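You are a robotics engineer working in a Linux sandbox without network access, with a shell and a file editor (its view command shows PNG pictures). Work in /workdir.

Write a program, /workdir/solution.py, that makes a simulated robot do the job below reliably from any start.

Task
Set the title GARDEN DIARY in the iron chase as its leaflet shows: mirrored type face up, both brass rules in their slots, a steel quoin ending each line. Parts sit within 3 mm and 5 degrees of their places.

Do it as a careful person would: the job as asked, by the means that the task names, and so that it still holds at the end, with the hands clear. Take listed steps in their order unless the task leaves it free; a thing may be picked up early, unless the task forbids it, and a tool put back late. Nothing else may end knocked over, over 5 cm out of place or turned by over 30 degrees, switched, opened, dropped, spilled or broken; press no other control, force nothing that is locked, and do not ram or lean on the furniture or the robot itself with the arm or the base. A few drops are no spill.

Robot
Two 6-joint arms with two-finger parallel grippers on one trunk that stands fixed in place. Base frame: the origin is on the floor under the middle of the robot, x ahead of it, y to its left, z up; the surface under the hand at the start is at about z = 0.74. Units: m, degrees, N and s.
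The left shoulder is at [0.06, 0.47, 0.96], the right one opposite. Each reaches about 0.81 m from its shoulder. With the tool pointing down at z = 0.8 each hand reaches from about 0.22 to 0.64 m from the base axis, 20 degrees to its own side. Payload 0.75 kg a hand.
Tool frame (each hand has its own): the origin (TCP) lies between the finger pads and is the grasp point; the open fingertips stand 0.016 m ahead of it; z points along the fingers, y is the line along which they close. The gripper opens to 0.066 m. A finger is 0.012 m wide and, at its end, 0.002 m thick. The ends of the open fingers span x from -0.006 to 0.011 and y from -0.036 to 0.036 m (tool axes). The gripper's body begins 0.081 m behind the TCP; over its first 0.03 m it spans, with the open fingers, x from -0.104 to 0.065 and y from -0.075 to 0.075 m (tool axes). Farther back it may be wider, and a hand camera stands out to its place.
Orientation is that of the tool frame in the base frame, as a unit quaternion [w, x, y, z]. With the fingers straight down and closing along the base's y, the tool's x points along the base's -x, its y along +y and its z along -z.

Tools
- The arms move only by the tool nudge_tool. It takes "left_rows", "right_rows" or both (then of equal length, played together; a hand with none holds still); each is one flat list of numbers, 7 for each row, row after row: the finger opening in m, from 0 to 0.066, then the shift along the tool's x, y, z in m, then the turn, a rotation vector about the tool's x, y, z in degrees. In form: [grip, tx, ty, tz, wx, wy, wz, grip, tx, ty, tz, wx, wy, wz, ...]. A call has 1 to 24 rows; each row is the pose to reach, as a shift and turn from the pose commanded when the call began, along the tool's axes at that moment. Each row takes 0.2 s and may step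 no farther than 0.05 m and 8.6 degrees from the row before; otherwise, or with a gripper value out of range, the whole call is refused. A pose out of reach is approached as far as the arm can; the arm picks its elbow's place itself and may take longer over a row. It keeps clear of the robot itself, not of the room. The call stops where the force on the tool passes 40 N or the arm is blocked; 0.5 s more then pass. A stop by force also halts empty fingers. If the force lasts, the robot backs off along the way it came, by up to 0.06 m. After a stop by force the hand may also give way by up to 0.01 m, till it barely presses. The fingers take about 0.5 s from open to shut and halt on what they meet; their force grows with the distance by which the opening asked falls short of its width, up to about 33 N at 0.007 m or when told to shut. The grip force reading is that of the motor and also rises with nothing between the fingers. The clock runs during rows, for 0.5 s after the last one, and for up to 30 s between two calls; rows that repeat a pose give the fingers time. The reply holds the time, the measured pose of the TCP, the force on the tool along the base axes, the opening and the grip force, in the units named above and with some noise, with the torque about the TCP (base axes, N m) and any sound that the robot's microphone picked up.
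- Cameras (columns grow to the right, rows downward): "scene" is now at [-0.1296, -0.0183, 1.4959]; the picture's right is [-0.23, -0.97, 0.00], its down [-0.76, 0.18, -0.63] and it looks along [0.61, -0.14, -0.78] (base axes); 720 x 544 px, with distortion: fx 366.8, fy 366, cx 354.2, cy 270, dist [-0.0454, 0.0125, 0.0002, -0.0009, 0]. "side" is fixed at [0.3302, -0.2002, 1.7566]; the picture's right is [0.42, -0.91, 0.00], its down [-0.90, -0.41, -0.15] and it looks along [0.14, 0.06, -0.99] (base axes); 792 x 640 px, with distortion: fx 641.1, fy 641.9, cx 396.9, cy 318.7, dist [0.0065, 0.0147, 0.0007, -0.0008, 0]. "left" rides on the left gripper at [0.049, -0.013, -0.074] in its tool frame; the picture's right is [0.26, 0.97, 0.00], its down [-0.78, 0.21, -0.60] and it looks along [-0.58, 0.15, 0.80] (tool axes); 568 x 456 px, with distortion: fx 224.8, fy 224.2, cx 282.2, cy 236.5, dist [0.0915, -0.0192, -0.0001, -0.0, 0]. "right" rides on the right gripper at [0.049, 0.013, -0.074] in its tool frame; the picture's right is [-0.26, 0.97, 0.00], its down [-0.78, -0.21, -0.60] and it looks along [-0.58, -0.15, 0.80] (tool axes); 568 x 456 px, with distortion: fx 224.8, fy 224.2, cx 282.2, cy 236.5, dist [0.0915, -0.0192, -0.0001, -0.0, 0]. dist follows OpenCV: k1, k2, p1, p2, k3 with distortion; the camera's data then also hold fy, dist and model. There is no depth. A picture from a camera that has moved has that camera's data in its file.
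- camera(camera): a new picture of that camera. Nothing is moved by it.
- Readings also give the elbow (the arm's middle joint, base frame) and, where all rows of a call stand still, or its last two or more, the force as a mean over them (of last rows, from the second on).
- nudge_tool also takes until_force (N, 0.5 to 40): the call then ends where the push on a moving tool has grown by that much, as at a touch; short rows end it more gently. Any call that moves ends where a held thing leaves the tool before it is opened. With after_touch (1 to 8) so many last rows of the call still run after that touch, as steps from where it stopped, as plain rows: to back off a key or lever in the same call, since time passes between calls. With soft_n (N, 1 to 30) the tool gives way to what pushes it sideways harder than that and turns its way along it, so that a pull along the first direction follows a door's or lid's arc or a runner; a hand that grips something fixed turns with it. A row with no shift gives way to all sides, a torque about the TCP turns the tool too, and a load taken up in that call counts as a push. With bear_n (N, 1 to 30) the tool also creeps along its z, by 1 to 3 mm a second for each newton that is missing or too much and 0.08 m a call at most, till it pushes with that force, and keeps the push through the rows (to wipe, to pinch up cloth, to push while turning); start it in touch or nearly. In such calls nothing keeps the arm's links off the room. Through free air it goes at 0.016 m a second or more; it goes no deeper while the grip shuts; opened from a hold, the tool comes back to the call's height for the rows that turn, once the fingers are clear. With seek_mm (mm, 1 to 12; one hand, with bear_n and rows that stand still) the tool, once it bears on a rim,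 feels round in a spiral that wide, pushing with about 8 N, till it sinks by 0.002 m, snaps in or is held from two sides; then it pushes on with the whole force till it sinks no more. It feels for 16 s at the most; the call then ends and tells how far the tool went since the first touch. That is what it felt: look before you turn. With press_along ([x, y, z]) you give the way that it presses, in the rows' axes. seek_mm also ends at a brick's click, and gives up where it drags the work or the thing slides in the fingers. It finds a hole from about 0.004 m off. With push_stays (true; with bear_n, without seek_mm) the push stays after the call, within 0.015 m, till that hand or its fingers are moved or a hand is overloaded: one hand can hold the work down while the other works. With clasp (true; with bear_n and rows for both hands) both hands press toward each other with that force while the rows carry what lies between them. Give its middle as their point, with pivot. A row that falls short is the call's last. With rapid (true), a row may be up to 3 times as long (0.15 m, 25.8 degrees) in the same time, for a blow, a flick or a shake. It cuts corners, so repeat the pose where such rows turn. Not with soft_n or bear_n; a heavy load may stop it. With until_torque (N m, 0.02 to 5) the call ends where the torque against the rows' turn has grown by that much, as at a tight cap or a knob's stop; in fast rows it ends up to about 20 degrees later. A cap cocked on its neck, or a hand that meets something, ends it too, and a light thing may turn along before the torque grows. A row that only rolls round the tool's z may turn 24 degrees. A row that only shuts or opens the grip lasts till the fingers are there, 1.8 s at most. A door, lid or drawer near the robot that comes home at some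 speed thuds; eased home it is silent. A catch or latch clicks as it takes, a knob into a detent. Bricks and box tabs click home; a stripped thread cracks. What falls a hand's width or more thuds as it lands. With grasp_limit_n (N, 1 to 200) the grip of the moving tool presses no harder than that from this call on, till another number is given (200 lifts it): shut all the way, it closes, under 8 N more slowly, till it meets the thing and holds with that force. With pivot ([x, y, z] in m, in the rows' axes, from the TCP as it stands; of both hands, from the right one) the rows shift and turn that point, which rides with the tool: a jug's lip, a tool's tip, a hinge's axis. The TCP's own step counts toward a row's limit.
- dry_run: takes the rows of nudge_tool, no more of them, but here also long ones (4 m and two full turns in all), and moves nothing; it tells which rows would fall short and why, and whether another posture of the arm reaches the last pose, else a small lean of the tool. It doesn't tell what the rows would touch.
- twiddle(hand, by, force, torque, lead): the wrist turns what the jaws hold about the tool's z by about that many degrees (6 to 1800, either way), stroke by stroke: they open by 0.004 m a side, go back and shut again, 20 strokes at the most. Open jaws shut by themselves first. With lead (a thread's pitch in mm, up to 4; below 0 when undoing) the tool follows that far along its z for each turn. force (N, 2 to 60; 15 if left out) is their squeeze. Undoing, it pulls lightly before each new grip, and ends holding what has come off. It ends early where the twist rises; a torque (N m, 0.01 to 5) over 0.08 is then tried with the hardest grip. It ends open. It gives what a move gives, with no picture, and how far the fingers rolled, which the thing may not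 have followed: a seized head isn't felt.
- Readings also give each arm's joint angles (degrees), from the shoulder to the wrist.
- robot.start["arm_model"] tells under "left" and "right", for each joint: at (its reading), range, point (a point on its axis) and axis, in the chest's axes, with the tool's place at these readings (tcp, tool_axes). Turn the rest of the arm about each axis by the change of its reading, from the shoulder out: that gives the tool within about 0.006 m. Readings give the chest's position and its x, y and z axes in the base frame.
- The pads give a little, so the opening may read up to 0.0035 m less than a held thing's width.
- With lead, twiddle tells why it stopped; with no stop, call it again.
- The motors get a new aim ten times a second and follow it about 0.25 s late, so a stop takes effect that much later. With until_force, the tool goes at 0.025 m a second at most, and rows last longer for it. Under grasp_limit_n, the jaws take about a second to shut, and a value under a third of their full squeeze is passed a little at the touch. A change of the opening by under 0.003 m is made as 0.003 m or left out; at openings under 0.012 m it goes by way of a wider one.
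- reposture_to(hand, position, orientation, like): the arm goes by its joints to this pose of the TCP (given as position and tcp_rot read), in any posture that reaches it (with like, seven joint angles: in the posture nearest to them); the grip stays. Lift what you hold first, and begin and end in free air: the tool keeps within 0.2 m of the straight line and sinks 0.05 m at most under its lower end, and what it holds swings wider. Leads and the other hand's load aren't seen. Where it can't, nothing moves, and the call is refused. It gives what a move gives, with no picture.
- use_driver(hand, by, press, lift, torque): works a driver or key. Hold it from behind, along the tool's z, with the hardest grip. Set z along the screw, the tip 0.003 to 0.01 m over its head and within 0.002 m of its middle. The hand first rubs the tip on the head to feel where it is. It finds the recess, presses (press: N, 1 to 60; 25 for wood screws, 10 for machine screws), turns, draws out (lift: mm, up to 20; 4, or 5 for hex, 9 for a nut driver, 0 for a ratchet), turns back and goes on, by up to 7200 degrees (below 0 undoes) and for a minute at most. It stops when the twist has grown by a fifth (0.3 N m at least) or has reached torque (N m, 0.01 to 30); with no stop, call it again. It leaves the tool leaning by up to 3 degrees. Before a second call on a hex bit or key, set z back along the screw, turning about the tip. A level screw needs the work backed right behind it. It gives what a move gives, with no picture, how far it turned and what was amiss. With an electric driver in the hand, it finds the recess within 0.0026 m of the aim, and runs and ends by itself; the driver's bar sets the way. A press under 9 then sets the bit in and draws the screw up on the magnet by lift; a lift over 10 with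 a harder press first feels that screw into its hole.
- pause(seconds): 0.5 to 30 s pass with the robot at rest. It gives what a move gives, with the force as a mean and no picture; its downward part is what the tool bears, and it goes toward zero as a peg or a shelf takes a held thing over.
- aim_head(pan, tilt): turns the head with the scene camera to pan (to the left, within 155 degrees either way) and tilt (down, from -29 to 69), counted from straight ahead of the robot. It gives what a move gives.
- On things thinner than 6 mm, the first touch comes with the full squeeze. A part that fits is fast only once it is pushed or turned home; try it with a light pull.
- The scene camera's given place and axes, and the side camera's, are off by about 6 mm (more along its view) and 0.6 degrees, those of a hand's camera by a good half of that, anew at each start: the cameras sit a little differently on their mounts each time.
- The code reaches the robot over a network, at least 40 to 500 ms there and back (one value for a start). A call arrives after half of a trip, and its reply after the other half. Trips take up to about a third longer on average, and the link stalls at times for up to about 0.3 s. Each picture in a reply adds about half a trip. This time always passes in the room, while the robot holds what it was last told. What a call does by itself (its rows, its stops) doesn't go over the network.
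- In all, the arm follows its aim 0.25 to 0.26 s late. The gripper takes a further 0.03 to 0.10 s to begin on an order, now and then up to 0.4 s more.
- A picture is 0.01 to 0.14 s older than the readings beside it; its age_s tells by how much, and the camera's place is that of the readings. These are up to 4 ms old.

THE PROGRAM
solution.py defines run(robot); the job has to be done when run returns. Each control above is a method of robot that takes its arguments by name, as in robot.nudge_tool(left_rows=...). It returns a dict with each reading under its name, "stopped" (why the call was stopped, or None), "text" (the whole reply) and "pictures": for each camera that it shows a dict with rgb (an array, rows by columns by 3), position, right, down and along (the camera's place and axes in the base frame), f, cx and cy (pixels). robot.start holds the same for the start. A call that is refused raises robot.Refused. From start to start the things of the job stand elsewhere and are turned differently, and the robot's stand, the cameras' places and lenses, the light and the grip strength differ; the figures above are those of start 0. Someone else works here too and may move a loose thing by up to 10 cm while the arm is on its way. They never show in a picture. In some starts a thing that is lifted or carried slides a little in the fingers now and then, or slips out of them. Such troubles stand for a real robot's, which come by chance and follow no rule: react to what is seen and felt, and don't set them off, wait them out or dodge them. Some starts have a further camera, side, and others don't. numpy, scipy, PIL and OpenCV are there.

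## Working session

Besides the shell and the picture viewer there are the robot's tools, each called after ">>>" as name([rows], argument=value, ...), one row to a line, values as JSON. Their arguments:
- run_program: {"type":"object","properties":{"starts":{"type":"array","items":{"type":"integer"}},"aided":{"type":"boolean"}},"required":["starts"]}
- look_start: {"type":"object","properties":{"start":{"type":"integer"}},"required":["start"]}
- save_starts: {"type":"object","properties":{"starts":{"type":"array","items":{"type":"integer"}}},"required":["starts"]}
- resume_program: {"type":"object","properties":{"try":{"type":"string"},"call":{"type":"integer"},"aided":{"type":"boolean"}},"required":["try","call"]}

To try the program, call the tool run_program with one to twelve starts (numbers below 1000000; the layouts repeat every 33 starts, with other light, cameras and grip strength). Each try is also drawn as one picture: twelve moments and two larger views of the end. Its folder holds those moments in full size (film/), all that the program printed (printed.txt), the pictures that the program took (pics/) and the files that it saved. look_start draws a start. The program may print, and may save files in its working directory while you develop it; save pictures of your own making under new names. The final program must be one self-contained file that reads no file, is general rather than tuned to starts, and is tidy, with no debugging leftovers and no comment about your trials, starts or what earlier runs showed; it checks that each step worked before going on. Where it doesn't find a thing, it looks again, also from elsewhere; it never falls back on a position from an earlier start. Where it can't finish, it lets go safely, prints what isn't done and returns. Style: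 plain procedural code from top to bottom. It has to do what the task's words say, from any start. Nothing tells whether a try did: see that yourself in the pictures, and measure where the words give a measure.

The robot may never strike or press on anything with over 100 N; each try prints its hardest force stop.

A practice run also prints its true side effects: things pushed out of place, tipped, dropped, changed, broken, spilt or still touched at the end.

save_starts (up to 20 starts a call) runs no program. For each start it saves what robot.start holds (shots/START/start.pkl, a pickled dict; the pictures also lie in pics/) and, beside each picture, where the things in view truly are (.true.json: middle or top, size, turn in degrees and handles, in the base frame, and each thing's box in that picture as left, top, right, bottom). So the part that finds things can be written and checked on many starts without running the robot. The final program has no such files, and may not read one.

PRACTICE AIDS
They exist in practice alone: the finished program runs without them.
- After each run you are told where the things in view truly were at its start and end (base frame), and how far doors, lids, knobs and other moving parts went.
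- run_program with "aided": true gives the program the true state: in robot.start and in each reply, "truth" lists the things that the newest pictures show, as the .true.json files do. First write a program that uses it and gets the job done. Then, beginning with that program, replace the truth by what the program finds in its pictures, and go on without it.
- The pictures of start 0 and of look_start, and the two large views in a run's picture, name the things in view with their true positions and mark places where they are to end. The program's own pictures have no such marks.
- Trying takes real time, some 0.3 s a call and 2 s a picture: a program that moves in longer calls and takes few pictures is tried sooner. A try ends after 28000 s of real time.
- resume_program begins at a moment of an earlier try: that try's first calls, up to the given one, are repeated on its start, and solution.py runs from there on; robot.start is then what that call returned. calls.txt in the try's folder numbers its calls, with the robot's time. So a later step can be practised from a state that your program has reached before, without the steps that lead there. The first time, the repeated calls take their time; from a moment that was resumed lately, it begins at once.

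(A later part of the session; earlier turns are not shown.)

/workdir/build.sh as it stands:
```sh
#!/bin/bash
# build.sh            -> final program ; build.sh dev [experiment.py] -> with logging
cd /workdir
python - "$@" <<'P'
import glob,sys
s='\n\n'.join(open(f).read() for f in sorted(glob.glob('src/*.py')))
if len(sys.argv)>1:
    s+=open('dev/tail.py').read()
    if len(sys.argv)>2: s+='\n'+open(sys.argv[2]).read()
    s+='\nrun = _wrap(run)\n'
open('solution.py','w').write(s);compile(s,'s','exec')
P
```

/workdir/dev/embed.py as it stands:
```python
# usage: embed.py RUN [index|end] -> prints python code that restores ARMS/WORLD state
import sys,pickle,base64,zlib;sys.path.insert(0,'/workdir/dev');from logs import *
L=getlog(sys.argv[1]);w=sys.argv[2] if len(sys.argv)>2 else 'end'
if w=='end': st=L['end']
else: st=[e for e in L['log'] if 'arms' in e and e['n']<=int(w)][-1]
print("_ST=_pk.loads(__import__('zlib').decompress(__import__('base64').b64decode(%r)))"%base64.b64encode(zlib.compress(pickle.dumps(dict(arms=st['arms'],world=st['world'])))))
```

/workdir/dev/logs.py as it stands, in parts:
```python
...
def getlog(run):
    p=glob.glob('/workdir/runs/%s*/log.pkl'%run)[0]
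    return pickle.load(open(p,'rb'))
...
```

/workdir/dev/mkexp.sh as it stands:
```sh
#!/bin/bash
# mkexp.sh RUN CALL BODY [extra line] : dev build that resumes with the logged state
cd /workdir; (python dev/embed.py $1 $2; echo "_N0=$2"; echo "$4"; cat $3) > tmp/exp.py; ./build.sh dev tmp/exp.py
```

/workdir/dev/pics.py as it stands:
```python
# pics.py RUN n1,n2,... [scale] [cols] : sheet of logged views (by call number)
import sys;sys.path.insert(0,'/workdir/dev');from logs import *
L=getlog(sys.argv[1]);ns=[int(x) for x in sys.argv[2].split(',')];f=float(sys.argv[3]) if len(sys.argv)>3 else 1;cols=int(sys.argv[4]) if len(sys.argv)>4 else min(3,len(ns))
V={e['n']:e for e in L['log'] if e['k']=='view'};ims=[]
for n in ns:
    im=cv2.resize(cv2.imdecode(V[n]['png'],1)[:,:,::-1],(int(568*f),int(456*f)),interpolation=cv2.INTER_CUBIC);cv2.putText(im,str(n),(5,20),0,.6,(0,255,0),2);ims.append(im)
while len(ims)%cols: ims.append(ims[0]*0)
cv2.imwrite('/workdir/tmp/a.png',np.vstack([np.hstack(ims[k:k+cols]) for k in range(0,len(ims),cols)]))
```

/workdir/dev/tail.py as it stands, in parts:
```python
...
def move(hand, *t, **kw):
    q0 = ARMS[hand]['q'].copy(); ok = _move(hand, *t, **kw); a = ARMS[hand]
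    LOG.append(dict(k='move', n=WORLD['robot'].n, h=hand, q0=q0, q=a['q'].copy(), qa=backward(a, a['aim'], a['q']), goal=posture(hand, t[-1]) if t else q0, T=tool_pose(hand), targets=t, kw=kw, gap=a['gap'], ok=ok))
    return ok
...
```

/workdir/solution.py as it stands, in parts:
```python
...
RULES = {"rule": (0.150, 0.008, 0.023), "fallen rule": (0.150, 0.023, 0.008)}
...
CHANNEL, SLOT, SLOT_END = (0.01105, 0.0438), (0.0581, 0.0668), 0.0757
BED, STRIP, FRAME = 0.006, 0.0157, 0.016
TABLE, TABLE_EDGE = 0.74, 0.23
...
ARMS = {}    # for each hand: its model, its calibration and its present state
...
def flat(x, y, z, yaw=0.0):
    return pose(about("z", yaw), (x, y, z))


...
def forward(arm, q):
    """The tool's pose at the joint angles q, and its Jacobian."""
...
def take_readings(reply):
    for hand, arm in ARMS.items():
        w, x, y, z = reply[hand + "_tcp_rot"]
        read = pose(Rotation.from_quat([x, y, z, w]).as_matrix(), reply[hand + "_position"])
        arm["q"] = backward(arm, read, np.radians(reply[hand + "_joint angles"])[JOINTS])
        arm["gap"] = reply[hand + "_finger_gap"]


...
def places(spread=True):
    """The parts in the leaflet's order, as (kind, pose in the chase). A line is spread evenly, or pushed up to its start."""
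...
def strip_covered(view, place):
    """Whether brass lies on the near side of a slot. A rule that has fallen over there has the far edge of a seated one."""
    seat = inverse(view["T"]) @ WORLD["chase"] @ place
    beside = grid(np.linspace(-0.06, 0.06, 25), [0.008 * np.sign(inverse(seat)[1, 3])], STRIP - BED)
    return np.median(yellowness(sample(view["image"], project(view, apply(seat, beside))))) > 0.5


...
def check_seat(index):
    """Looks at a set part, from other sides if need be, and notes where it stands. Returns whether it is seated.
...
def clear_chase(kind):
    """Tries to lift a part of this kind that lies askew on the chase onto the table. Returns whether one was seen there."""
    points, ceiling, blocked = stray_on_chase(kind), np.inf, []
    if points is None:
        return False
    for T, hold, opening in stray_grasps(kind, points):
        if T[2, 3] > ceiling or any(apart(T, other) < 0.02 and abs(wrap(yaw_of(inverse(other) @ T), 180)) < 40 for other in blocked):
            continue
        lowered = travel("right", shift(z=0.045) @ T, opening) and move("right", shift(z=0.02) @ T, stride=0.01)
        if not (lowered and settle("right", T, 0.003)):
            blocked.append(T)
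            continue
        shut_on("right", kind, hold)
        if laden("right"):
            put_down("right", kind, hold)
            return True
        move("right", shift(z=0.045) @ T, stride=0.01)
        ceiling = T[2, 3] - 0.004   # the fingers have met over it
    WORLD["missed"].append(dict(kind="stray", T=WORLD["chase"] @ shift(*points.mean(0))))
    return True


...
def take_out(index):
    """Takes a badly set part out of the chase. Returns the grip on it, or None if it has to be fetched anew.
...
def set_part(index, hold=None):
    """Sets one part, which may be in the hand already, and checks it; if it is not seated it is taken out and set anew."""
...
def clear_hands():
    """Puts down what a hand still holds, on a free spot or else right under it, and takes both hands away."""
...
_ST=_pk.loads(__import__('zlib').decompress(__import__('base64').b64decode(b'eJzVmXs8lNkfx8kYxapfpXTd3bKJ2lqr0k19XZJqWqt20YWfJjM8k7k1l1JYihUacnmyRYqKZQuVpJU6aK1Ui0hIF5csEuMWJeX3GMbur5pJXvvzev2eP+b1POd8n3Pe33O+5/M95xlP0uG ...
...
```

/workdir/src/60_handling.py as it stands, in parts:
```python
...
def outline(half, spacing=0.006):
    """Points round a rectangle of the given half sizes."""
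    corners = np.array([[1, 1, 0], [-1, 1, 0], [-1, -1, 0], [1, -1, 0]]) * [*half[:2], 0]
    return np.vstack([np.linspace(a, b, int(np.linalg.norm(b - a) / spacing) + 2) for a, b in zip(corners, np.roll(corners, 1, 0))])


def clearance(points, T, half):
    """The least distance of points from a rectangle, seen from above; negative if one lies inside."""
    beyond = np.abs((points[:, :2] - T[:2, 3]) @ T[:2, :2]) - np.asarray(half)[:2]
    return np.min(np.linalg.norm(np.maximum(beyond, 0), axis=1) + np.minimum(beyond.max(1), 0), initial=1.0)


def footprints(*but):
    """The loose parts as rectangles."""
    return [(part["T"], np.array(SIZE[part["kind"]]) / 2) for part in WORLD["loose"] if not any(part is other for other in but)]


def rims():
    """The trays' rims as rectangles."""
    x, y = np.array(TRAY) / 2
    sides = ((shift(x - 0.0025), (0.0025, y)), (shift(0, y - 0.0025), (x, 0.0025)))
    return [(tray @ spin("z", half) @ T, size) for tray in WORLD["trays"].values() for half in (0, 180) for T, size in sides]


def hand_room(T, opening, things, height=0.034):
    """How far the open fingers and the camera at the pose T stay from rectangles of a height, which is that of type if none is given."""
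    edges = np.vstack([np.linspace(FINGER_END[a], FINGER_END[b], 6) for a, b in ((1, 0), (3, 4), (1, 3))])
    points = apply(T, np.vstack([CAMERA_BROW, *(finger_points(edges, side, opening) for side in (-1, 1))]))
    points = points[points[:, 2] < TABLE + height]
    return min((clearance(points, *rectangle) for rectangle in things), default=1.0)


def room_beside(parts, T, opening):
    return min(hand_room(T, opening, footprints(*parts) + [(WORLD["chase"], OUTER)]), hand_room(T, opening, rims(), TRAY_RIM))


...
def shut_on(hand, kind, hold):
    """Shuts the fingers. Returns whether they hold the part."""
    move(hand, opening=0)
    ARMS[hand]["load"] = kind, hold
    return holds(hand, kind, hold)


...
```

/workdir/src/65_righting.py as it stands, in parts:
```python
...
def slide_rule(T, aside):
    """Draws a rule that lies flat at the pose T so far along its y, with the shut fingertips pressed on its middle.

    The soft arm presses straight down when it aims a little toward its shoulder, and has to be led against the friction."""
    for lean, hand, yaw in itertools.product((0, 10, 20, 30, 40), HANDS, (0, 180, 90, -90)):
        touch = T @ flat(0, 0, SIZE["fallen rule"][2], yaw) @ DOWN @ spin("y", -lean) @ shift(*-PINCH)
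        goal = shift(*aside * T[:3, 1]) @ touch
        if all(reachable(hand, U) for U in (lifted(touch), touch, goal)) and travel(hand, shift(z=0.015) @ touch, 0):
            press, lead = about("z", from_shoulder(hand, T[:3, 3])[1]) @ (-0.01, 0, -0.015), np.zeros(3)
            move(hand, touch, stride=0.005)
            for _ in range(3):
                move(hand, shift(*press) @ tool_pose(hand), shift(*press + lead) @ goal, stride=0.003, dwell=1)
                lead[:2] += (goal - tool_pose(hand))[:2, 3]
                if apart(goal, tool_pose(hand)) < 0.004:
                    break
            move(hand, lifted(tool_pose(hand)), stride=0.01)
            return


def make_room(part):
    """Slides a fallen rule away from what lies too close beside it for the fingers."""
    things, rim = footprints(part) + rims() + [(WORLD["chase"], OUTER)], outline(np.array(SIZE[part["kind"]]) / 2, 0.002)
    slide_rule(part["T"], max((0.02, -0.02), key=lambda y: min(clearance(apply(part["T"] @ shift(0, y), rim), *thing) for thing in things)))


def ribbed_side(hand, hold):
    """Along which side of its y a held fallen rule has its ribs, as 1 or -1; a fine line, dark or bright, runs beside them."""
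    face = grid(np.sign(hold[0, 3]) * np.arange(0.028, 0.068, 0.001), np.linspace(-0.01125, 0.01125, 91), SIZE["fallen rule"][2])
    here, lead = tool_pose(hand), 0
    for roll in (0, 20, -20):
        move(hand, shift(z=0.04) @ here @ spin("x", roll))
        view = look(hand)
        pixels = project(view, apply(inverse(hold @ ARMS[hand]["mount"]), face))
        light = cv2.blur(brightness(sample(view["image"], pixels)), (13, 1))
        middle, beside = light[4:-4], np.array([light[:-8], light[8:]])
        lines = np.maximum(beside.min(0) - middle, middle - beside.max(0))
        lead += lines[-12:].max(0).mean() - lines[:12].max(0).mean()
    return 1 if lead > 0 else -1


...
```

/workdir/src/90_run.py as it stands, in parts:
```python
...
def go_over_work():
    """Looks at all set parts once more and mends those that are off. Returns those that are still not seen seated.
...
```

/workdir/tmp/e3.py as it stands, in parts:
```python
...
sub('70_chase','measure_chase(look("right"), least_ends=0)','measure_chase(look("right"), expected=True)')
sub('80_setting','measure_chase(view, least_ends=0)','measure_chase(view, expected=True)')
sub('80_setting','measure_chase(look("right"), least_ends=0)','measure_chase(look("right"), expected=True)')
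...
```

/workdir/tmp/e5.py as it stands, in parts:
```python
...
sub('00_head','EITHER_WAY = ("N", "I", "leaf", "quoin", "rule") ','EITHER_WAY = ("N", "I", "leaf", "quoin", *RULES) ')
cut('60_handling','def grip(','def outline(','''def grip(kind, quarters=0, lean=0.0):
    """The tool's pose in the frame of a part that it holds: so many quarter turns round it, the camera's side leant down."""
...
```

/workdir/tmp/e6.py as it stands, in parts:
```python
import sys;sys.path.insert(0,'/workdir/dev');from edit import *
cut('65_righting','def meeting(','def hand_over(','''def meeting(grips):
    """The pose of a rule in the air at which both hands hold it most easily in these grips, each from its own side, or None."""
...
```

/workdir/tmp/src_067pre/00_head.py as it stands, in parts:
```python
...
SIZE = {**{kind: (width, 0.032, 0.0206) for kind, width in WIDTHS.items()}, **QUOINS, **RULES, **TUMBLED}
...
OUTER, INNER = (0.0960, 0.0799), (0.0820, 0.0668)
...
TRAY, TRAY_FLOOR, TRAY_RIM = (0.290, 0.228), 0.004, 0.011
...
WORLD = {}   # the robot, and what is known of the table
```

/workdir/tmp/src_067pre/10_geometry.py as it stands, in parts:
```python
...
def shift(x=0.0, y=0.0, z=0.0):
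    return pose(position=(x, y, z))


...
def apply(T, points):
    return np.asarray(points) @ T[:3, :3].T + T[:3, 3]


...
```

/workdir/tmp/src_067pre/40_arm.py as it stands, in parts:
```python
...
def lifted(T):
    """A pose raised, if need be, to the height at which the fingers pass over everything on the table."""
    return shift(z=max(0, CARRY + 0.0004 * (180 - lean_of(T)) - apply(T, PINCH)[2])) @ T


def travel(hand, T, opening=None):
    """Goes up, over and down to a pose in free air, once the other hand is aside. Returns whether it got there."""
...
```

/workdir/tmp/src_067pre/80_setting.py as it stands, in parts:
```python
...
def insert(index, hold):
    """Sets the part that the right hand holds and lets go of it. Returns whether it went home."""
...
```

```bash
cd /workdir && export OPENBLAS_NUM_THREADS=1 && python - <<'P'
import sys;sys.path.insert(0,'dev');from edit import *
cut('65_righting','def make_room(','def ribbed_side(','''def make_room(part):
    """Slides a fallen rule away from what is too close beside it for the fingers; rims count before loose parts, which would yield."""
    def room(aside):
        points = apply(part["T"] @ shift(0, aside), outline(np.array(SIZE[part["kind"]]) / 2, 0.002))
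        return [min([0.012] + [clearance(points, *thing) for thing in things])
                for things in (rims() + [(WORLD["chase"], OUTER)], footprints(part))]

    slide_rule(part["T"], max((0.02, -0.02), key=room))


''')
sub('65_righting','''and travel(hand, shift(z=0.015) @ touch, 0):
''','''and travel(hand, lifted(touch)):
''')
sub('65_righting','''            move(hand, touch, stride=0.005)
''','''            move(hand, opening=0)
            move(hand, touch, stride=0.008)
''')
sub('60_handling','''    return min(hand_room(T, opening, footprints(*parts) + [(WORLD["chase"], OUTER)]), hand_room(T, opening, rims(), TRAY_RIM))''',
'''    """How much room the fingers have beside these parts. On their way to shutting they must not meet a tray's rim either."""
    return min(hand_room(T, opening, footprints(*parts) + [(WORLD["chase"], OUTER)]),
               *(hand_room(T, gap, rims(), TRAY_RIM) for gap in np.arange(opening, 0, -0.008)))''')
P
sed -n 340,372p runs/062_start459/calls.txt | cut -c1-100 | tr '\n' ';'; ls runs/062_start459/pics | sed -n '/^4[0-2]/p' | grep png | tr '\n' ' '; python dev/tr.py 064_start459 305 345 m | cut -c1-150
```

```text
340 774.0 s nudge_tool;341 775.8 s nudge_tool;342 777.2 s nudge_tool;343 778.5 s nudge_tool;344 782.6 s nudge_tool;345 786.9 s nudge_tool;346 787.1 s camera;347 788.6 s nudge_tool;348 790.7 s nudge_tool;349 791.8 s nudge_tool;350 795.9 s nudge_tool;351 796.1 s camera;352 798.5 s nudge_tool;353 800.7 s nudge_tool;354 805.5 s nudge_tool;355 810.1 s nudge_tool;356 814.9 s nudge_tool;357 819.6 s nudge_tool;358 820.5 s nudge_tool;359 823.2 s nudge_tool;360 823.4 s camera;361 825.9 s nudge_tool;362 830.7 s nudge_tool;363 835.4 s nudge_tool;364 840.1 s nudge_tool;365 844.8 s nudge_tool;366 845.7 s nudge_tool;367 846.6 s nudge_tool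;368 848.3 s nudge_tool;369 850.6 s nudge_tool;370 850.8 s camera;371 854.5 s nudge_tool;372 854.7 s camera;403_right.png 413_right.png 415_right.png 417_right.png 423_right.png 425_right.png 305   mv r 7 [ 368 -202  776] err [ 1.4 -1.2 -0.5] [-0.1 -0.  -0.2] gap 31.0
306   mv r 7 [ 368 -202  776] err [-2.4  1.  -0.6] [0.1 0.2 0.5] gap 31.0
307   mv r 7 [ 368 -202  776] err [ 1.1 -0.6  0.6] [-0.  -0.3 -0.3] gap 31.0
307 < settle True
309   mv r 6 [ 378 -201  757] err [-0.2  0.3  3.3] [-0.3  0.2  0.2] gap 31.0
310   mv r 1 [ 377 -201  761] err [-1.1  0.4 -2.7] [ 0.1  0.2 -0.1] gap 41.0
311   mv r 1 [ 377 -201  801] err [-0.2 -0.3 -1. ] [-0.2  0.1 -0.2] gap 41.0
311 < insert True
312 VIEW right
312 < chase True (417.5,-163.0,742.5|13.6 ln0.6)
312 < measure_seat (-48.3,-27.3,4.1|-0.3 ln0.7)
312 < check_seat True
312 < set_part None
312 > set_part 13
312 > fetch rule
312 > search rule 1
312 < search None
312 > pick right rule(569.0,-463.3,744.0|-159.4 ln0.0) ln0 plain
314   mv r 5 [ 592 -454  827] err [-1.3 -0.6 -1.2] [-0.3  0.4 -0.3] gap 25.9
315 VIEW right
316   mv r 1 [ 568 -462  779] err [-0.9  0.9 -2.9] [0.1 0.3 0.2] gap 25.9
317   mv r 7 [ 568 -462  755] err [-0.6  0.4 -0.4] [-0.   0.3 -0.1] gap 25.9
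317 < settle True
318   mv r 0 [ 568 -462  755] err [0. 0. 0.] [0. 0. 0.] gap 7.6
318 < pick (4.3,0.0,28.4|0.0 ln179.7)
318 < fetch (4.3,0.0,28.4|0.0 ln179.7)
318 > insert 13 (4.3,0.0,28.4|0.0 ln179.7)
320   mv r 5 [ 374 -111  812] err [-2.4  0.4 -2.7] [ 0.1 -0.4  0.9] gap 7.6
321 VIEW right
321 < held [ 0.  0. -0.  0.  0.  0.]
321 < chase True (418.3,-163.1,742.1|13.5 ln0.4)
322   mv r 7 [ 399 -104  789] err [ 2.5 -4.2 -1.8] [-0.3  0.1 -0.7] gap 7.6
323   mv r 7 [ 399 -104  789] err [-1.5  0.3  0.2] [-0.   0.1  0.2] gap 7.6
323 < settle True
328   mv r 12 [ 403 -103  759] err [-0.2  0.  -0.6] [-0.2  0.  -0.2] gap 7.6
329   mv r 1 [ 403 -103  758] err [ 0.4 -0.1  0.7] [ 0.  -0.2  0. ] gap 17.6
330   mv r 1 [ 403 -103  798] err [0.5 0.5 1.7] [-0.1 -0.1  0.1] gap 17.6
330 < insert True
331   mv r 5 [ 383 -144  835] err [ 1.2 -0.3  2.4] [-0.1 -0.5 -0.4] gap 65.7
332 VIEW right
332 < chase True (418.6,-163.6,741.8|13.7 ln0.4)
332 < measure_seat (-0.9,62.4,4.3|0.1 ln1.5)
332 < check_seat True
332 < set_part None
332 > set_part 14
332 > fetch rule
332 > search rule 1
332 < search None
332 > pick left rule(488.6,232.2,744.0|-3.0 ln0.0) ln0
333   mv r 5 [ 356 -380  864] err [-0.9 -1.1  0.9] [ 0.1  0.2 -0.2] gap 65.7
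334   mv l 5 [464 234 827] err [-0.3 -0.8  0.1] [ 0.1 -0.  -0.3] gap 25.9
335 VIEW left
336   mv l 1 [479 226 783] err [ 1.  -1.8  0.7] [ 0.1 -0.1  0.1] gap 25.9
337   mv l 7 [479 226 759] err [ 0.  -1.8  0.5] [-0.1 -0.  -0. ] gap 25.9
337 < settle True
338   mv l 0 [479 225 759] err [0. 0. 0.] [0. 0. 0.] gap 7.6
338 < pick (4.1,0.0,29.2|0.0 ln180.0)
338 > put_down left rule
339   mv l 5 [275   0 784] err [-1.   1.5 -3.2] [ 0.4  0.1 -0.4] gap 7.6
340   mv l 1 [275   0 748] err [-0.  -1.5  7.9] [-0.1 -0.1  0. ] gap 7.7
341   mv l 1 [275  -2 755] err [ 0.1  0.3 -1.2] [0.1 0.1 0.5] gap 24.7
342   mv l 1 [275  -2 808] err [ 0.9 -2.3  1.3] [-0.2  0.   0. ] gap 24.7
342 < put_down rule(275.0,-1.5,740.0|-90.0 ln0.0)
342 > search rule 1
342 < search None
342 > search rule 1
342 < search None
342 > pick right rule(275.0,-1.5,740.0|-90.0 ln0.0) ln0 plain
343   mv l 5 [336 300 904] err [-1.   1.8  2.3] [-0.2  0.1  0.6] gap 24.7
344   mv r 5 [275  24 823] err [-1.7  0.2  0.6] [ 0.1 -0.3  0.5] gap 25.7
345 VIEW right
```

```bash
cd /workdir && export OPENBLAS_NUM_THREADS=1 && python - <<'P'
import sys;sys.path.insert(0,'dev');from edit import *
sub('85_strays','''    WORLD["missed"].append(dict(kind="stray", T=WORLD["chase"] @ shift(*points.mean(0))))
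''','''    x, y, _ = points.mean(0)
    if kind == "rule" and abs(y) > CHANNEL[1] and np.ptp(points[:, 0]) > 0.08:   # flat on the furniture, tight against a line
        slide_rule(WORLD["chase"] @ shift(x, y, STRIP), 0.014 * np.sign(y))
    else:
        WORLD["missed"].append(dict(kind="stray", T=WORLD["chase"] @ shift(x, y)))
''')
sub('80_setting','))))) > 0.5','))))) > 0.47')
P
cat > tmp/flat_body.py <<'P'
def run(robot):
    ARMS.update(_ST['arms']); WORLD.update(_ST['world']); WORLD.update(robot=robot)
    take_readings(robot.start)
    for h, a in ARMS.items():
        a['aim'] = forward(a, a['q'])[0]; a['opening'] = a['gap'] if a['gap'] > .012 else 0; a['load'] = None
    WORLD['chase'] = flat(.427, -.168, TABLE + .002, 14.5)
    WORLD['set'] = {i: places(spread=False)[i][1] for i in range(15)}
    WORLD['loose'] = [p for p in WORLD['loose'] if p['kind'] not in RULES]
    WORLD['working'] = 'right'
    try:
        ok = check_seat(14); print('seat', ok)
        if not ok: set_part(14, take_out(14))
        print([i for i in range(15) if not check_seat(i)] if False else '')
    except Trouble as t: print('TROUBLE', t)
    clear_hands()
P
dev/mkexp.sh 064_start459 345 tmp/flat_body.py; sed -i 's/^_N0=345/_N0=368/' solution.py
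```

```text
(no output)
```

>>> resume_program(try="062_start459", call=368)

```text
start 459: the program ran to its end; ended at 1442 s after 256 calls; force stops 0; side effects: none; picture: runs/069_start459/film.png
truly, at the start (base frame, m): iron chase middle [0.504, -0.097, 0.748], turned 15.0 degrees; letter g type middle [0.447, 0.122, 0.756], turned -98.0 degrees; letter a type middle [0.491, -0.319, 0.756], turned -75.0 degrees; letter r type middle [0.511, 0.064, 0.756], turned -100.0 degrees; letter d type middle [0.573, -0.346, 0.756], turned -64.0 degrees; letter e type middle [0.382, 0.181, 0.756], turned -90.0 degrees; letter n type middle [0.446, -0.394, 0.756], turned -70.0 degrees; leaf ornament middle [0.465, -0.444, 0.756], turned -76.0 degrees; letter d type middle [0.376, 0.073, 0.756], turned -94.0 degrees; letter i type middle [0.554, -0.295, 0.756], turned -65.0 degrees; letter a type middle [0.45, 0.176, 0.756], turned -92.0 degrees; letter r type middle [0.529, -0.42, 0.756], turned -71.0 degrees; letter y type middle [0.379, 0.127, 0.756], turned -94.0 degrees; leaf ornament middle [0.51, -0.37, 0.756], turned -71.0 degrees; brass rule middle [0.567, -0.459, 0.756], turned 21.0 degrees; steel quoin middle [0.443, 0.069, 0.755], turned -98.0 degrees
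truly, at the end (base frame, m): iron chase middle [0.427, -0.166, 0.748], turned 15.0 degrees; letter g type middle [0.487, -0.121, 0.758], turned 15.0 degrees; letter a type middle [0.462, -0.128, 0.758], turned 15.0 degrees; letter r type middle [0.426, -0.194, 0.758], turned 15.0 degrees; letter d type middle [0.419, -0.14, 0.758], turned 15.0 degrees; letter e type middle [0.399, -0.145, 0.758], turned 15.0 degrees; letter n type middle [0.377, -0.15, 0.758], turned 15.0 degrees; leaf ornament middle [0.505, -0.173, 0.758], turned 15.0 degrees; letter d type middle [0.485, -0.178, 0.758], turned 15.0 degrees; letter i type middle [0.468, -0.183, 0.758], turned 15.0 degrees; letter a type middle [0.449, -0.188, 0.758], turned 15.0 degrees; letter r type middle [0.439, -0.134, 0.758], turned 15.0 degrees; letter y type middle [0.4, -0.203, 0.763], turned 14.0 degrees; leaf ornament middle [0.376, -0.206, 0.762], turned 15.0 degrees; brass rule middle [0.411, -0.105, 0.758], turned -165.0 degrees; steel quoin middle [0.444, 0.069, 0.755], turned -98.0 degrees
seat False

calls 624 pics 82 real 431 cpu 91
```

```bash
cd /workdir && export OPENBLAS_NUM_THREADS=1 && python dev/sum.py 069; python dev/tr.py 069_start459 368 640 m | grep  "^[0-9]* [<>]" | grep -v "chase True\|< settle True" | cut -c1-110 | head -120
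```

```text
069_start459 371 seat14 None; 375 seat14 None; 381 unsettled; 396 unsettled; 455 search rule 27v; 458 fc(428,-168); 544 search rule 27v; 547 fc(429,-168); 578 nopick rule; 597 hand_over left
371 < measure_seat None
373 < measure_seat (-0.9,-62.2,1.1|0.0 ln0.1)
375 < measure_seat None
375 < check_seat False
381 < settle False
396 < settle False
396 < grip_again None
396 > search rule 1
455 < search None
455 > clear_chase rule
455 > stray_on_chase rule
458 < find_chase None
472 < stray_on_chase [[-0.1 -0.1  0. ]
478 > slide_rule (455.0,-216.6,757.6|14.4 ln0.7) -0.014
486 < slide_rule None
486 > search rule 1
544 < search None
544 > clear_chase rule
544 > stray_on_chase rule
547 < find_chase None
561 < stray_on_chase [[-0.  -0.1  0. ]
571 > put_down right rule
576 < put_down rule(349.7,-418.0,740.0|-60.0 ln0.0)
576 > search rule 1
576 < search None
576 > set_part 14 None
576 > fetch rule
576 > search rule 1
576 < search None
576 > pick right rule(349.7,-418.0,740.0|-60.0 ln0.0) ln0 plain
578 < pick None
578 > search rule 1
578 < search None
578 > search rule 1
578 < search None
578 > pick right fallen rule(348.9,-418.0,739.4|-60.4 ln0.3) ln0 plain
583 < pick (-13.4,0.0,17.4|0.0 ln179.9)
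583 > hand_over right (-13.4,0.0,17.4|0.0 ln179.9)
590 < ribbed_side -1
597 < hand_over [left (18.4,-0.0,24.1|180.0 ln160.0)]
597 > put_down left rule
603 < put_down rule(290.7,-17.5,740.0|89.9 ln0.0)
603 > search rule 1
603 < search None
603 > search rule 1
603 < search None
603 > pick right rule(290.7,-17.5,740.0|89.9 ln0.0) ln0 plain
609 < pick (3.7,0.0,28.5|0.0 ln179.7)
609 < fetch (3.7,0.0,28.5|0.0 ln179.7)
609 > insert 14 (3.7,0.0,28.5|0.0 ln179.7)
611 < held [0. 0. 0. 0. 0. 0.]
613 < feel_held (3.7,0.0,24.0|0.0 ln179.7)
620 < insert True
622 < measure_seat (0.0,-62.3,3.4|0.1 ln0.2)
622 < check_seat True
622 < set_part None
```

```bash
cd /workdir && export OPENBLAS_NUM_THREADS=1 && python dev/tr.py 069_start459 375 397 m | cut -c1-130;  python dev/tr.py 069_start459 472 487 m | cut -c1-130; python dev/tr.py 069_start459 561 577 m | cut -c1-130; python - <<'P'
import sys;sys.path.insert(0,'dev');from logs import *
L=getlog('069_start459')['log'];print([e['n'] for e in L if e['k']=='view' and (e['n']<400 or 455<e['n']<490 or e['n']>544)])
P
```

```text
375 VIEW right
375 < chase True (426.0,-171.1,744.3|14.3 ln0.4)
375 < measure_seat None
375 < check_seat False
376   mv r 5 [ 441 -232  798] err [-0.  -0.1  0.8] [-0.1 -0.1  0. ] gap 18.5
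377 VIEW right
377 < chase True (426.4,-168.8,742.6|14.3 ln0.5)
378   mv r 7 [ 442 -229  762] err [ 0.3 -1.5  3.9] [-0.1 -0.1  0.1] gap 18.2
379   mv r 7 [ 442 -229  762] err [0.7 2.7 4. ] [0.4 0.1 0.1] gap 18.2
380   mv r 7 [ 442 -229  762] err [-0.3 -0.8  4. ] [-0.2 -0.1  0.1] gap 17.8
381   mv r 7 [ 442 -229  762] err [0.8 1.3 3.7] [ 0.3 -0.3  0.8] gap 17.8
381 < settle False
382   mv r 5 [ 442 -229  797] err [ -1.3  -1.7 -11.5] [-0.6  0.6 -0.4] gap 18.5
383 VIEW right
383 < chase True (426.5,-168.6,742.4|14.4 ln0.4)
384   mv r 7 [ 442 -229  761] err [0.7 1.7 4.1] [ 0.4 -0.3 -0.2] gap 18.2
385   mv r 7 [ 442 -229  761] err [0.8 0.2 4.3] [ 0.2 -0.4  0.4] gap 18.0
386   mv r 7 [ 442 -229  761] err [2.2 0.2 4.1] [-0.  -0.4 -0.5] gap 17.8
387   mv r 7 [ 442 -229  761] err [-0.1  0.7  3.9] [0.3 0.2 0.2] gap 17.6
387 < settle True
388   mv r 0 [ 444 -228  766] err [0. 0. 0.] [0. 0. 0.] gap 0.0
389   mv r 1 [ 444 -228  766] err [ 1.6 -1.6  0. ] [-0.2 -0.3 -0.2] gap 16.4
390   mv r 1 [ 444 -228  806] err [-2.1 -0.9 -9.9] [-0.3  0.5  0.2] gap 16.9
391   mv r 5 [ 442 -229  796] err [-2.4 -0.2 -9. ] [-0.3  0.2 -0.2] gap 20.0
392 VIEW right
392 < chase True (427.1,-168.6,742.3|14.4 ln0.4)
393   mv r 7 [ 442 -229  761] err [ 0.5 -0.8  4.3] [ 0.2 -0.3  0.2] gap 19.4
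394   mv r 7 [ 442 -229  761] err [1.6 1.7 4. ] [ 0.2 -0.2 -0.4] gap 19.1
395   mv r 7 [ 442 -229  761] err [-0.4  1.1  4.3] [ 0.1 -0.   0.6] gap 19.3
396   mv r 7 [ 442 -229  761] err [3.3 0.6 4.2] [ 0.  -0.6 -0.1] gap 19.1
396 < settle False
396 < grip_again None
396 > search rule 1
397   mv r 5 [ 483 -221  873] err [ -2.7  -3.  -16.5] [-0.6  0.8 -0.3] gap 65.9
472 VIEW right
472 < chase True (427.6,-168.1,742.3|14.4 ln0.7)
472 < stray_on_chase [[-0.1 -0.1  0. ]
 [-0.1 -0.1  0. ]
 [-0.  -0.1  0. ]
 ...
 [-0.  -0.   0. ]
 [-0.  -0.   0. ]
 [-0.  -0.   0. ]]
474   mv r 5 [ 458 -217  819] err [ 0.7 -0.7  0.3] [0.2 0.1 0.1] gap 58.9
475   mv r 1 [ 458 -217  794] err [-0.  -0.6  0.5] [-0.2  0.2  0.2] gap 58.9
476   mv r 7 [ 458 -217  774] err [ 0.2 -0.4  0.4] [-0.2 -0.3  0.2] gap 58.9
476 < settle True
477   mv r 0 [ 458 -216  773] err [0. 0. 0.] [0. 0. 0.] gap 0.0
478   mv r 1 [ 458 -217  819] err [ 1.   1.2 -1.5] [ 0.  -0.2  0.1] gap 0.0
478 > slide_rule (455.0,-216.6,757.6|14.4 ln0.7) -0.014
480   mv r 5 [ 455 -217  808] err [2.6 1.7 0.4] [ 0.3 -0.2 -0.7] gap 0.0
481   mv r 0 [ 458 -215  809] err [0. 0. 0.] [0. 0. 0.] gap 0.0
482   mv r 1 [ 455 -217  766] err [-0.5 -1.9  0.3] [-0.2  0.1  0.3] gap 0.0
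483   mv r 2 [ 450 -236  750] err [ 2.7 13.7 15.5] [ 1.3 -1.5  1.2] gap 0.0
484   mv r 2 [ 456 -244  750] err [-3.3 21.6 15.4] [ 1.4 -1.3  1.7] gap 0.0
485   mv r 2 [ 462 -252  750] err [-1.5 22.2 15.2] [ 1.3 -1.2  1.9] gap 0.0
486   mv r 1 [ 461 -229  809] err [ 0.5 -3.4 -1.5] [-0.3  0.4 -0.2] gap 0.0
486 < slide_rule None
486 < clear_chase True
486 > search rule 1
487   mv r 5 [ 499 -227  873] err [-1.  -1.7 -2. ] [-0.2  0.1  0.3] gap 66.1
561 VIEW right
561 < chase True (428.4,-167.5,740.3|14.7 ln0.9)
561 < stray_on_chase [[-0.  -0.1  0. ]
 [-0.  -0.1  0. ]
 [-0.  -0.1  0. ]
 ...
 [-0.  -0.1  0. ]
 [-0.  -0.1  0. ]
 [-0.  -0.1  0. ]]
562   mv r 5 [ 467 -227  816] err [ 0.9 -1.1 -1.9] [ 0.2  0.2 -0.3] gap 59.0
563   mv r 1 [ 467 -227  791] err [-0.7  1.2  1.5] [-0.2 -0.2 -0.3] gap 59.0
564   mv r 7 [ 467 -227  771] err [-0.2  1.1  1.6] [ 0.  -0.   0.2] gap 59.0
564 < settle True
565   mv r 0 [ 467 -226  772] err [0. 0. 0.] [0. 0. 0.] gap 0.0
566   mv r 1 [ 467 -227  816] err [ 0.6  0.3 -0. ] [ 0.   0.  -0.5] gap 0.0
568   mv r 5 [ 530 -229  803] err [ 1.  -0.5  0.7] [-0.4 -0.1  0.2] gap 66.1
569   mv r 1 [ 530 -229  778] err [-0.4  0.3  0. ] [ 0.1 -0.2  0.1] gap 66.1
570   mv r 7 [ 530 -229  758] err [-0.4  0.1  0.3] [ 0.3  0.1 -0. ] gap 66.1
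570 < settle True
571   mv r 0 [ 528 -224  758] err [0. 0. 0.] [0. 0. 0.] gap 23.8
571 > put_down right rule
573   mv r 5 [ 318 -365  783] err [ 0.7  1.4 -0.3] [ 0.1 -0.3 -0.2] gap 22.9
574   mv r 1 [ 318 -365  747] err [-0.3  2.   0.5] [ 0.2 -0.2 -0. ] gap 23.0
575   mv r 1 [ 318 -363  748] err [-0.  -0.7 -0.9] [-0.1  0.1  0.3] gap 40.0
576   mv r 1 [ 318 -363  808] err [-0.2  0.4 -0. ] [-0.2 -0.1 -0.3] gap 40.0
576 < put_down rule(349.7,-418.0,740.0|-60.0 ln0.0)
576 < clear_chase True
576 > search rule 1
576 < search None
576 > set_part 14 None
576 > fetch rule
576 > search rule 1
576 < search None
576 > pick right rule(349.7,-418.0,740.0|-60.0 ln0.0) ln0 plain
577   mv r 5 [ 337 -396  823] err [0.2 0.6 1.1] [ 0.  -0.2 -0.2] gap 25.9
[371, 373, 375, 377, 383, 392, 399, 458, 460, 462, 464, 467, 469, 472, 488, 547, 549, 551, 553, 556, 558, 561, 578, 580, 586, 588, 590, 606, 611, 622]
```

```bash
cd /workdir && export OPENBLAS_NUM_THREADS=1 && python dev/pics.py 069_start459 371,377,392,458,547,622 1 3
```

```text
(no output)
```

View /workdir/tmp/a.png

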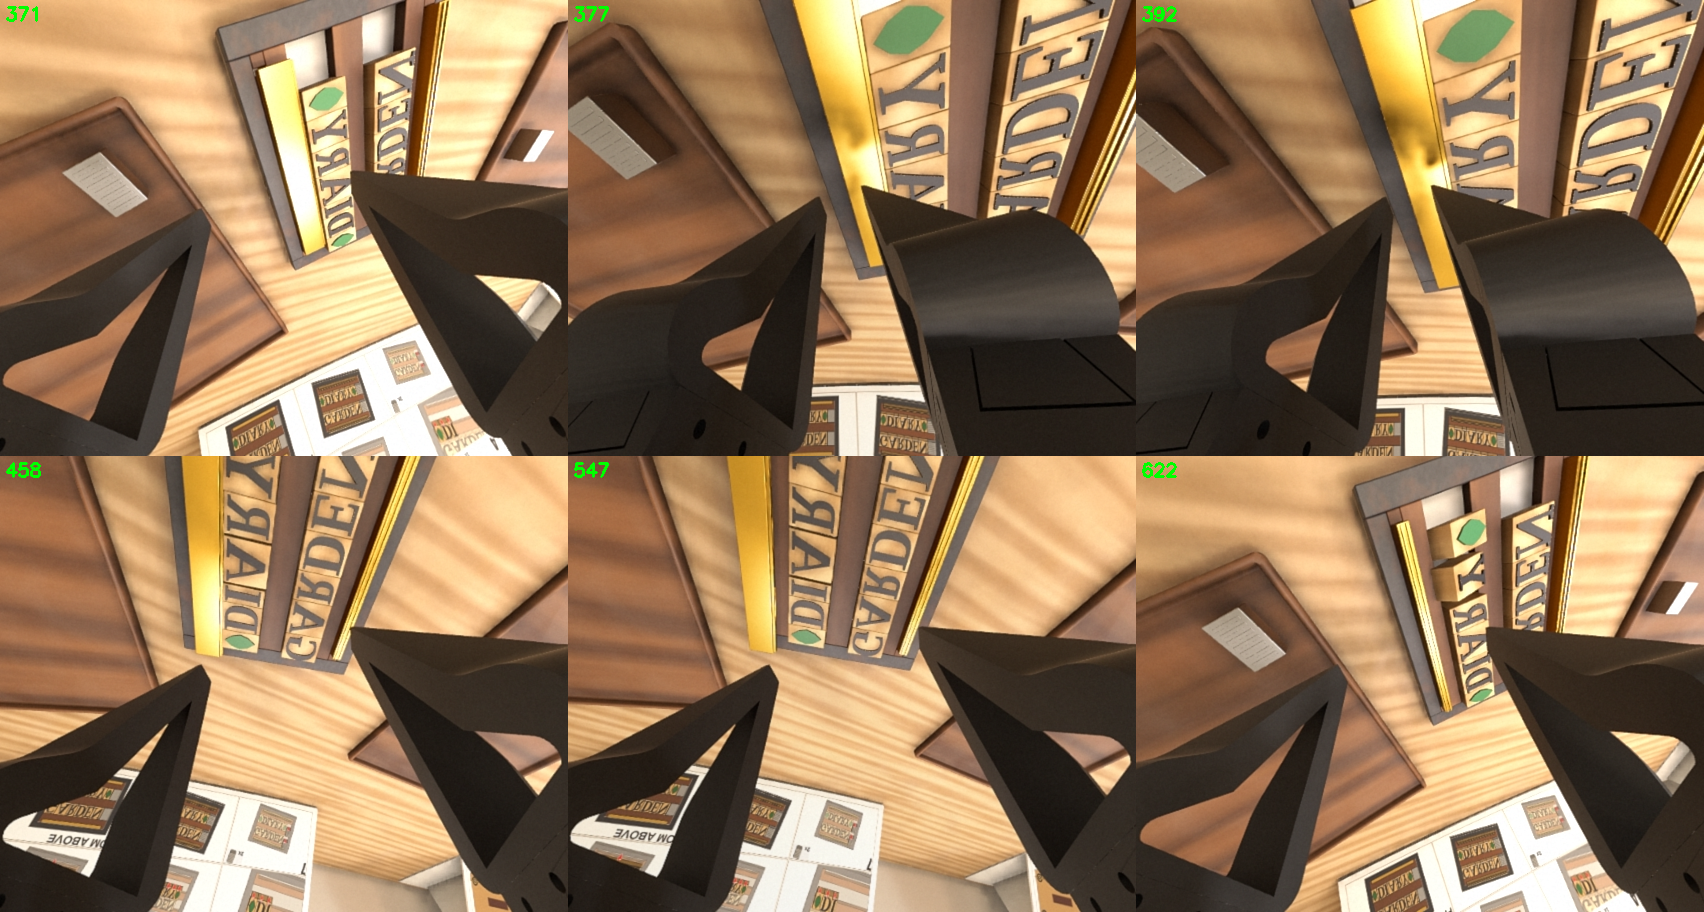

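```bash
cd /workdir && export OPENBLAS_NUM_THREADS=1
cat > tmp/fin_body.py <<'P'
def run(robot):
    ARMS.update(_ST['arms']); WORLD.update(_ST['world']); WORLD.update(robot=robot)
    take_readings(robot.start)
    WORLD['set'][14] = places()[14][1]
    try:
        for index in (15, 16): set_part(index)
        print(go_over_work())
    except Trouble as t: print('TROUBLE', t)
    clear_hands()
P
dev/mkexp.sh 069_start459 622 tmp/fin_body.py; tail -4 runs/069_start459/calls.txt; grep -n "^622\|^621" runs/069_start459/calls.txt
```

```text
621 1434.8 s nudge_tool
622 1435.0 s camera
623 1439.0 s nudge_tool
624 1441.7 s nudge_tool
621:621 1434.8 s nudge_tool
622:622 1435.0 s camera
```

>>> resume_program(try="069_start459", call=622)

```text
start 459: the program ran to its end; ended at 2205 s after 399 calls; force stops 5, the hardest at 48 N; side effects: none; picture: runs/070_start459/film.png
truly, at the start (base frame, m): iron chase middle [0.504, -0.097, 0.748], turned 15.0 degrees; letter g type middle [0.447, 0.122, 0.756], turned -98.0 degrees; letter a type middle [0.491, -0.319, 0.756], turned -75.0 degrees; letter r type middle [0.511, 0.064, 0.756], turned -100.0 degrees; letter d type middle [0.573, -0.346, 0.756], turned -64.0 degrees; letter e type middle [0.382, 0.181, 0.756], turned -90.0 degrees; letter n type middle [0.446, -0.394, 0.756], turned -70.0 degrees; leaf ornament middle [0.465, -0.444, 0.756], turned -76.0 degrees; letter d type middle [0.376, 0.073, 0.756], turned -94.0 degrees; letter i type middle [0.554, -0.295, 0.756], turned -65.0 degrees; letter a type middle [0.45, 0.176, 0.756], turned -92.0 degrees; letter r type middle [0.529, -0.42, 0.756], turned -71.0 degrees; letter y type middle [0.379, 0.127, 0.756], turned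 -94.0 degrees; leaf ornament middle [0.51, -0.37, 0.756], turned -71.0 degrees; brass rule middle [0.567, -0.459, 0.756], turned 21.0 degrees; steel quoin middle [0.443, 0.069, 0.755], turned -98.0 degrees
truly, at the end (base frame, m): iron chase middle [0.427, -0.165, 0.748], turned 15.0 degrees; letter g type middle [0.488, -0.121, 0.758], turned 15.0 degrees; letter a type middle [0.463, -0.128, 0.758], turned 15.0 degrees; letter r type middle [0.426, -0.193, 0.758], turned 15.0 degrees; letter d type middle [0.419, -0.139, 0.758], turned 15.0 degrees; letter e type middle [0.399, -0.144, 0.758], turned 15.0 degrees; letter n type middle [0.377, -0.15, 0.758], turned 15.0 degrees; leaf ornament middle [0.505, -0.173, 0.758], turned 15.0 degrees; letter d type middle [0.486, -0.178, 0.758], turned 15.0 degrees; letter i type middle [0.468, -0.182, 0.758], turned 15.0 degrees; letter a type middle [0.449, -0.188, 0.758], turned 15.0 degrees; letter r type middle [0.44, -0.134, 0.758], turned 15.0 degrees; letter y type middle [0.291, -0.192, 0.752], turned -6.0 degrees; leaf ornament middle [0.408, -0.198, 0.758], turned 15.0 degrees; brass rule middle [0.411, -0.105, 0.758], turned -165.0 degrees; steel quoin middle [0.366, -0.21, 0.757], turned 15.0 degrees
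STOPPED 904 stopped in row 17 (right hand): the force on the tool passed its limit at 40 N (the readings are from after th
STOPPED 913 stopped in row 7 (right hand): the force on the tool passed its limit at 48 N (the readings are from after the
STOPPED 944 stopped in row 19 (right hand): the force on the tool passed its limit at 40 N (the readings are from after th
STOPPED 965 stopped in row 20 (right hand): the force on the tool passed its limit at 40 N (the readings are from after th
STOPPED 1007 stopped in row 20 (right hand): the force on the tool passed its limit at 40 N (the readings are from after th
TROUBLE the Y did not go in
calls 1021 pics 109 real 656 cpu 80
```

```bash
cd /workdir && export OPENBLAS_NUM_THREADS=1 && python dev/sum.py 070 | fold -w 220;  python - <<'P'
import sys;sys.path.insert(0,'dev');from logs import *
L=getlog('070_start459')['log'];print([e['n'] for e in L if e['k']=='view'])
P
```

```text
070_start459 693 seat11 [ 4.   0.7 -1.8 -6.   0.9  3.5]; 695 seat11 [  3.4   3.4  -0.8 -10.1   2.2   3.4]; 697 seat11 None; 714 mend12; 733 seat11 [  3.4  -0.8   1.2 -13.7   0.3   1.2]; 735 seat11 [  4.2   2.2  -0.4 -18.
3  -0.3  -0.1]; 737 seat11 None; 810 search Y 23v; 812 fc(429,-167); 842 unsettled; 845 unsettled; 851 unsettled; 857 unsettled; 863 unsettled; 869 unsettled; 869 ins11 x0 False; 875 fc(429,-168); 884 unsettled; 890 unse
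ttled; 897 unsettled; 904 STOP(the force on the tool ); 907 unsettled; 913 STOP(the force on the tool ); 913 unsettled; 913 ins11 x1 False; 919 fc(429,-168); 921 nopick Y; 929 unsettled; 932 unsettled; 935 unsettled; 938
 unsettled; 944 STOP(the force on the tool ); 947 unsettled; 947 ins11 x1 False; 953 fc(429,-168); 965 STOP(the force on the tool ); 968 unsettled; 971 unsettled; 974 unsettled; 977 unsettled; 980 unsettled; 980 ins11 x1
 False; 986 fc(429,-167); 994 unsettled; 997 unsettled; 1000 unsettled; 1007 STOP(the force on the tool ); 1010 unsettled; 1013 unsettled; 1013 ins11 x1 False; 1019 fc(429,-168)
[624, 629, 631, 640, 643, 653, 658, 660, 669, 671, 673, 675, 677, 679, 681, 683, 685, 687, 689, 691, 693, 695, 697, 699, 701, 703, 705, 707, 709, 716, 722, 728, 733, 735, 737, 739, 745, 751, 757, 759, 762, 764, 766, 768, 770, 772, 774, 777, 780, 783, 786, 788, 790, 792, 794, 796, 798, 801, 804, 807, 810, 812, 814, 816, 818, 821, 823, 826, 836, 841, 844, 847, 853, 859, 865, 875, 877, 882, 886, 893, 899, 906, 909, 919, 921, 923, 928, 931, 934, 937, 940, 946, 953, 955, 960, 967, 970, 973, 976, 979, 986, 988, 993, 996, 999, 1002, 1009, 1012, 1019]
```

```bash
cd /workdir && export OPENBLAS_NUM_THREADS=1 && python dev/pics.py 070_start459 643,693,695,716,733,739,745,757,836,841,886,1019 0.8 4; python dev/tr.py 070_start459 709 758 m | cut -c1-120 | grep -v "chase True"
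```

```text
709 VIEW right
710   mv r 7 [ 387 -207  761] err [ 0.6  0.2 -1. ] [-0.2  0.1 -0.6] gap 43.0
710 < settle True
711   mv r 0 [ 388 -207  759] err [0. 0. 0.] [0. 0. 0.] gap 31.0
711 < grip_again (3.9,0.0,27.8|0.0 ln179.8)
712   mv r 1 [ 384 -208  758] err [1.5 0.6 1.3] [ 0.  -0.1 -0.1] gap 31.0
713   mv r 1 [ 385 -208  760] err [-0.3 -0.2  0.1] [0.1 0.  0.3] gap 41.0
714   mv r 1 [ 385 -208  800] err [ 0.5 -0.1 -0.2] [ 0.2 -0.3  0.3] gap 41.0
714 < mend None
714 > mend 11
715   mv r 5 [ 407 -199  796] err [-0.6  0.1 -0.5] [ 0.  -0.3  0.7] gap 43.9
716 VIEW right
717   mv r 7 [ 407 -199  761] err [-0.6  0.5 -0.3] [ 0.2  0.1 -0.2] gap 43.9
717 < settle True
718   mv r 0 [ 408 -199  760] err [0. 0. 0.] [0. 0. 0.] gap 35.6
719   mv r 1 [ 408 -199  760] err [-0.   0.  -0.5] [ 0.1  0.  -0.1] gap 40.7
720   mv r 1 [ 408 -199  800] err [0.9 0.9 0.4] [-0.3 -0.  -0.3] gap 40.7
721   mv r 5 [ 407 -199  796] err [-0.5  0.1 -1.4] [-0.1  0.1  0.2] gap 43.7
722 VIEW right
723   mv r 7 [ 407 -198  761] err [-0.9 -0.3  0.4] [-0.   0.2  0.1] gap 43.7
723 < settle True
724   mv r 0 [ 407 -199  761] err [0. 0. 0.] [0. 0. 0.] gap 35.5
725   mv r 1 [ 407 -199  761] err [-0.2  0.  -0.4] [0. 0. 0.] gap 40.5
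726   mv r 1 [ 407 -199  801] err [0.4 0.3 1.8] [ 0.1 -0.2 -0.1] gap 40.5
727   mv r 5 [ 407 -198  796] err [-0.8  0.5  0.7] [0.1 0.  0.1] gap 43.6
728 VIEW right
729   mv r 7 [ 407 -198  761] err [ 0.3 -0.1  0.8] [-0.2  0.  -0.2] gap 43.6
729 < settle True
730   mv r 0 [ 408 -199  761] err [0. 0. 0.] [0. 0. 0.] gap 35.5
731   mv r 1 [ 408 -199  761] err [-0.7  1.  -0.3] [ 0.  -0.1  0. ] gap 41.4
732   mv r 1 [ 408 -199  801] err [ 0.3  1.2 -0.2] [ 0.2 -0.2  0. ] gap 41.4
732 < grip_again None
733 VIEW right
733 < measure_seat (-27.8,-28.2,7.2|1.2 ln13.7)
734   mv r 5 [ 384 -244  834] err [ 0.7  0.7 -1.2] [ 0.3 -0.4  0. ] gap 66.1
735 VIEW right
735 < measure_seat (-27.0,-25.2,5.6|-0.1 ln18.4)
736   mv r 5 [ 368 -179  836] err [-0.3  1.9  0.3] [0.1 0.1 0.2] gap 66.1
737 VIEW right
737 < measure_seat None
737 < check_seat False
738   mv r 5 [ 408 -198  795] err [ 2.7 -3.4  0.8] [ 0.  -0.1 -0.3] gap 43.0
739 VIEW right
740   mv r 7 [ 408 -199  761] err [-1.6  0.8 -0.2] [-0.2  0.1  0.2] gap 43.0
740 < settle True
741   mv r 0 [ 406 -199  760] err [0. 0. 0.] [0. 0. 0.] gap 35.8
742   mv r 1 [ 406 -199  760] err [-1.   0.7 -0.8] [0.1 0.  0. ] gap 40.9
743   mv r 1 [ 406 -199  800] err [-1.1 -0.5  0.3] [-0.3 -0.   0. ] gap 40.9
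744   mv r 5 [ 408 -199  796] err [-0.8 -1.1 -0.5] [-0.  -0.  -0.2] gap 43.9
745 VIEW right
746   mv r 7 [ 408 -199  761] err [0.2 0.1 0.8] [0.2 0.  0.1] gap 43.9
746 < settle True
747   mv r 0 [ 408 -199  761] err [0. 0. 0.] [0. 0. 0.] gap 35.6
748   mv r 1 [ 408 -199  761] err [ 0.1  0.1 -0.7] [ 0.  -0.1  0. ] gap 40.7
749   mv r 1 [ 408 -199  801] err [ 0.5 -0.3 -1.8] [-0.1 -0.1 -0.1] gap 40.7
750   mv r 5 [ 408 -199  796] err [-0.4 -0.7 -1.1] [ 0.  -0.1 -0.3] gap 43.6
751 VIEW right
752   mv r 7 [ 408 -199  761] err [0.6 0.2 0.7] [ 0.   0.1 -0. ] gap 43.6
752 < settle True
753   mv r 0 [ 408 -199  761] err [0. 0. 0.] [0. 0. 0.] gap 35.6
754   mv r 1 [ 408 -199  761] err [-0.3 -0.3 -0.6] [0. 0. 0.] gap 40.7
755   mv r 1 [ 408 -199  801] err [ 0.7 -0.5  0.5] [-0.3 -0.  -0.1] gap 40.7
755 < grip_again None
755 > search Y 1
756   mv r 5 [ 446 -189  873] err [-0.7 -0.4 -1.4] [-0.2  0.2  0. ] gap 65.7
757 VIEW right
758   mv r 5 [ 403 -165  873] err [-0.9  2.7  0.3] [0.1 0.1 0. ] gap 65.7
```

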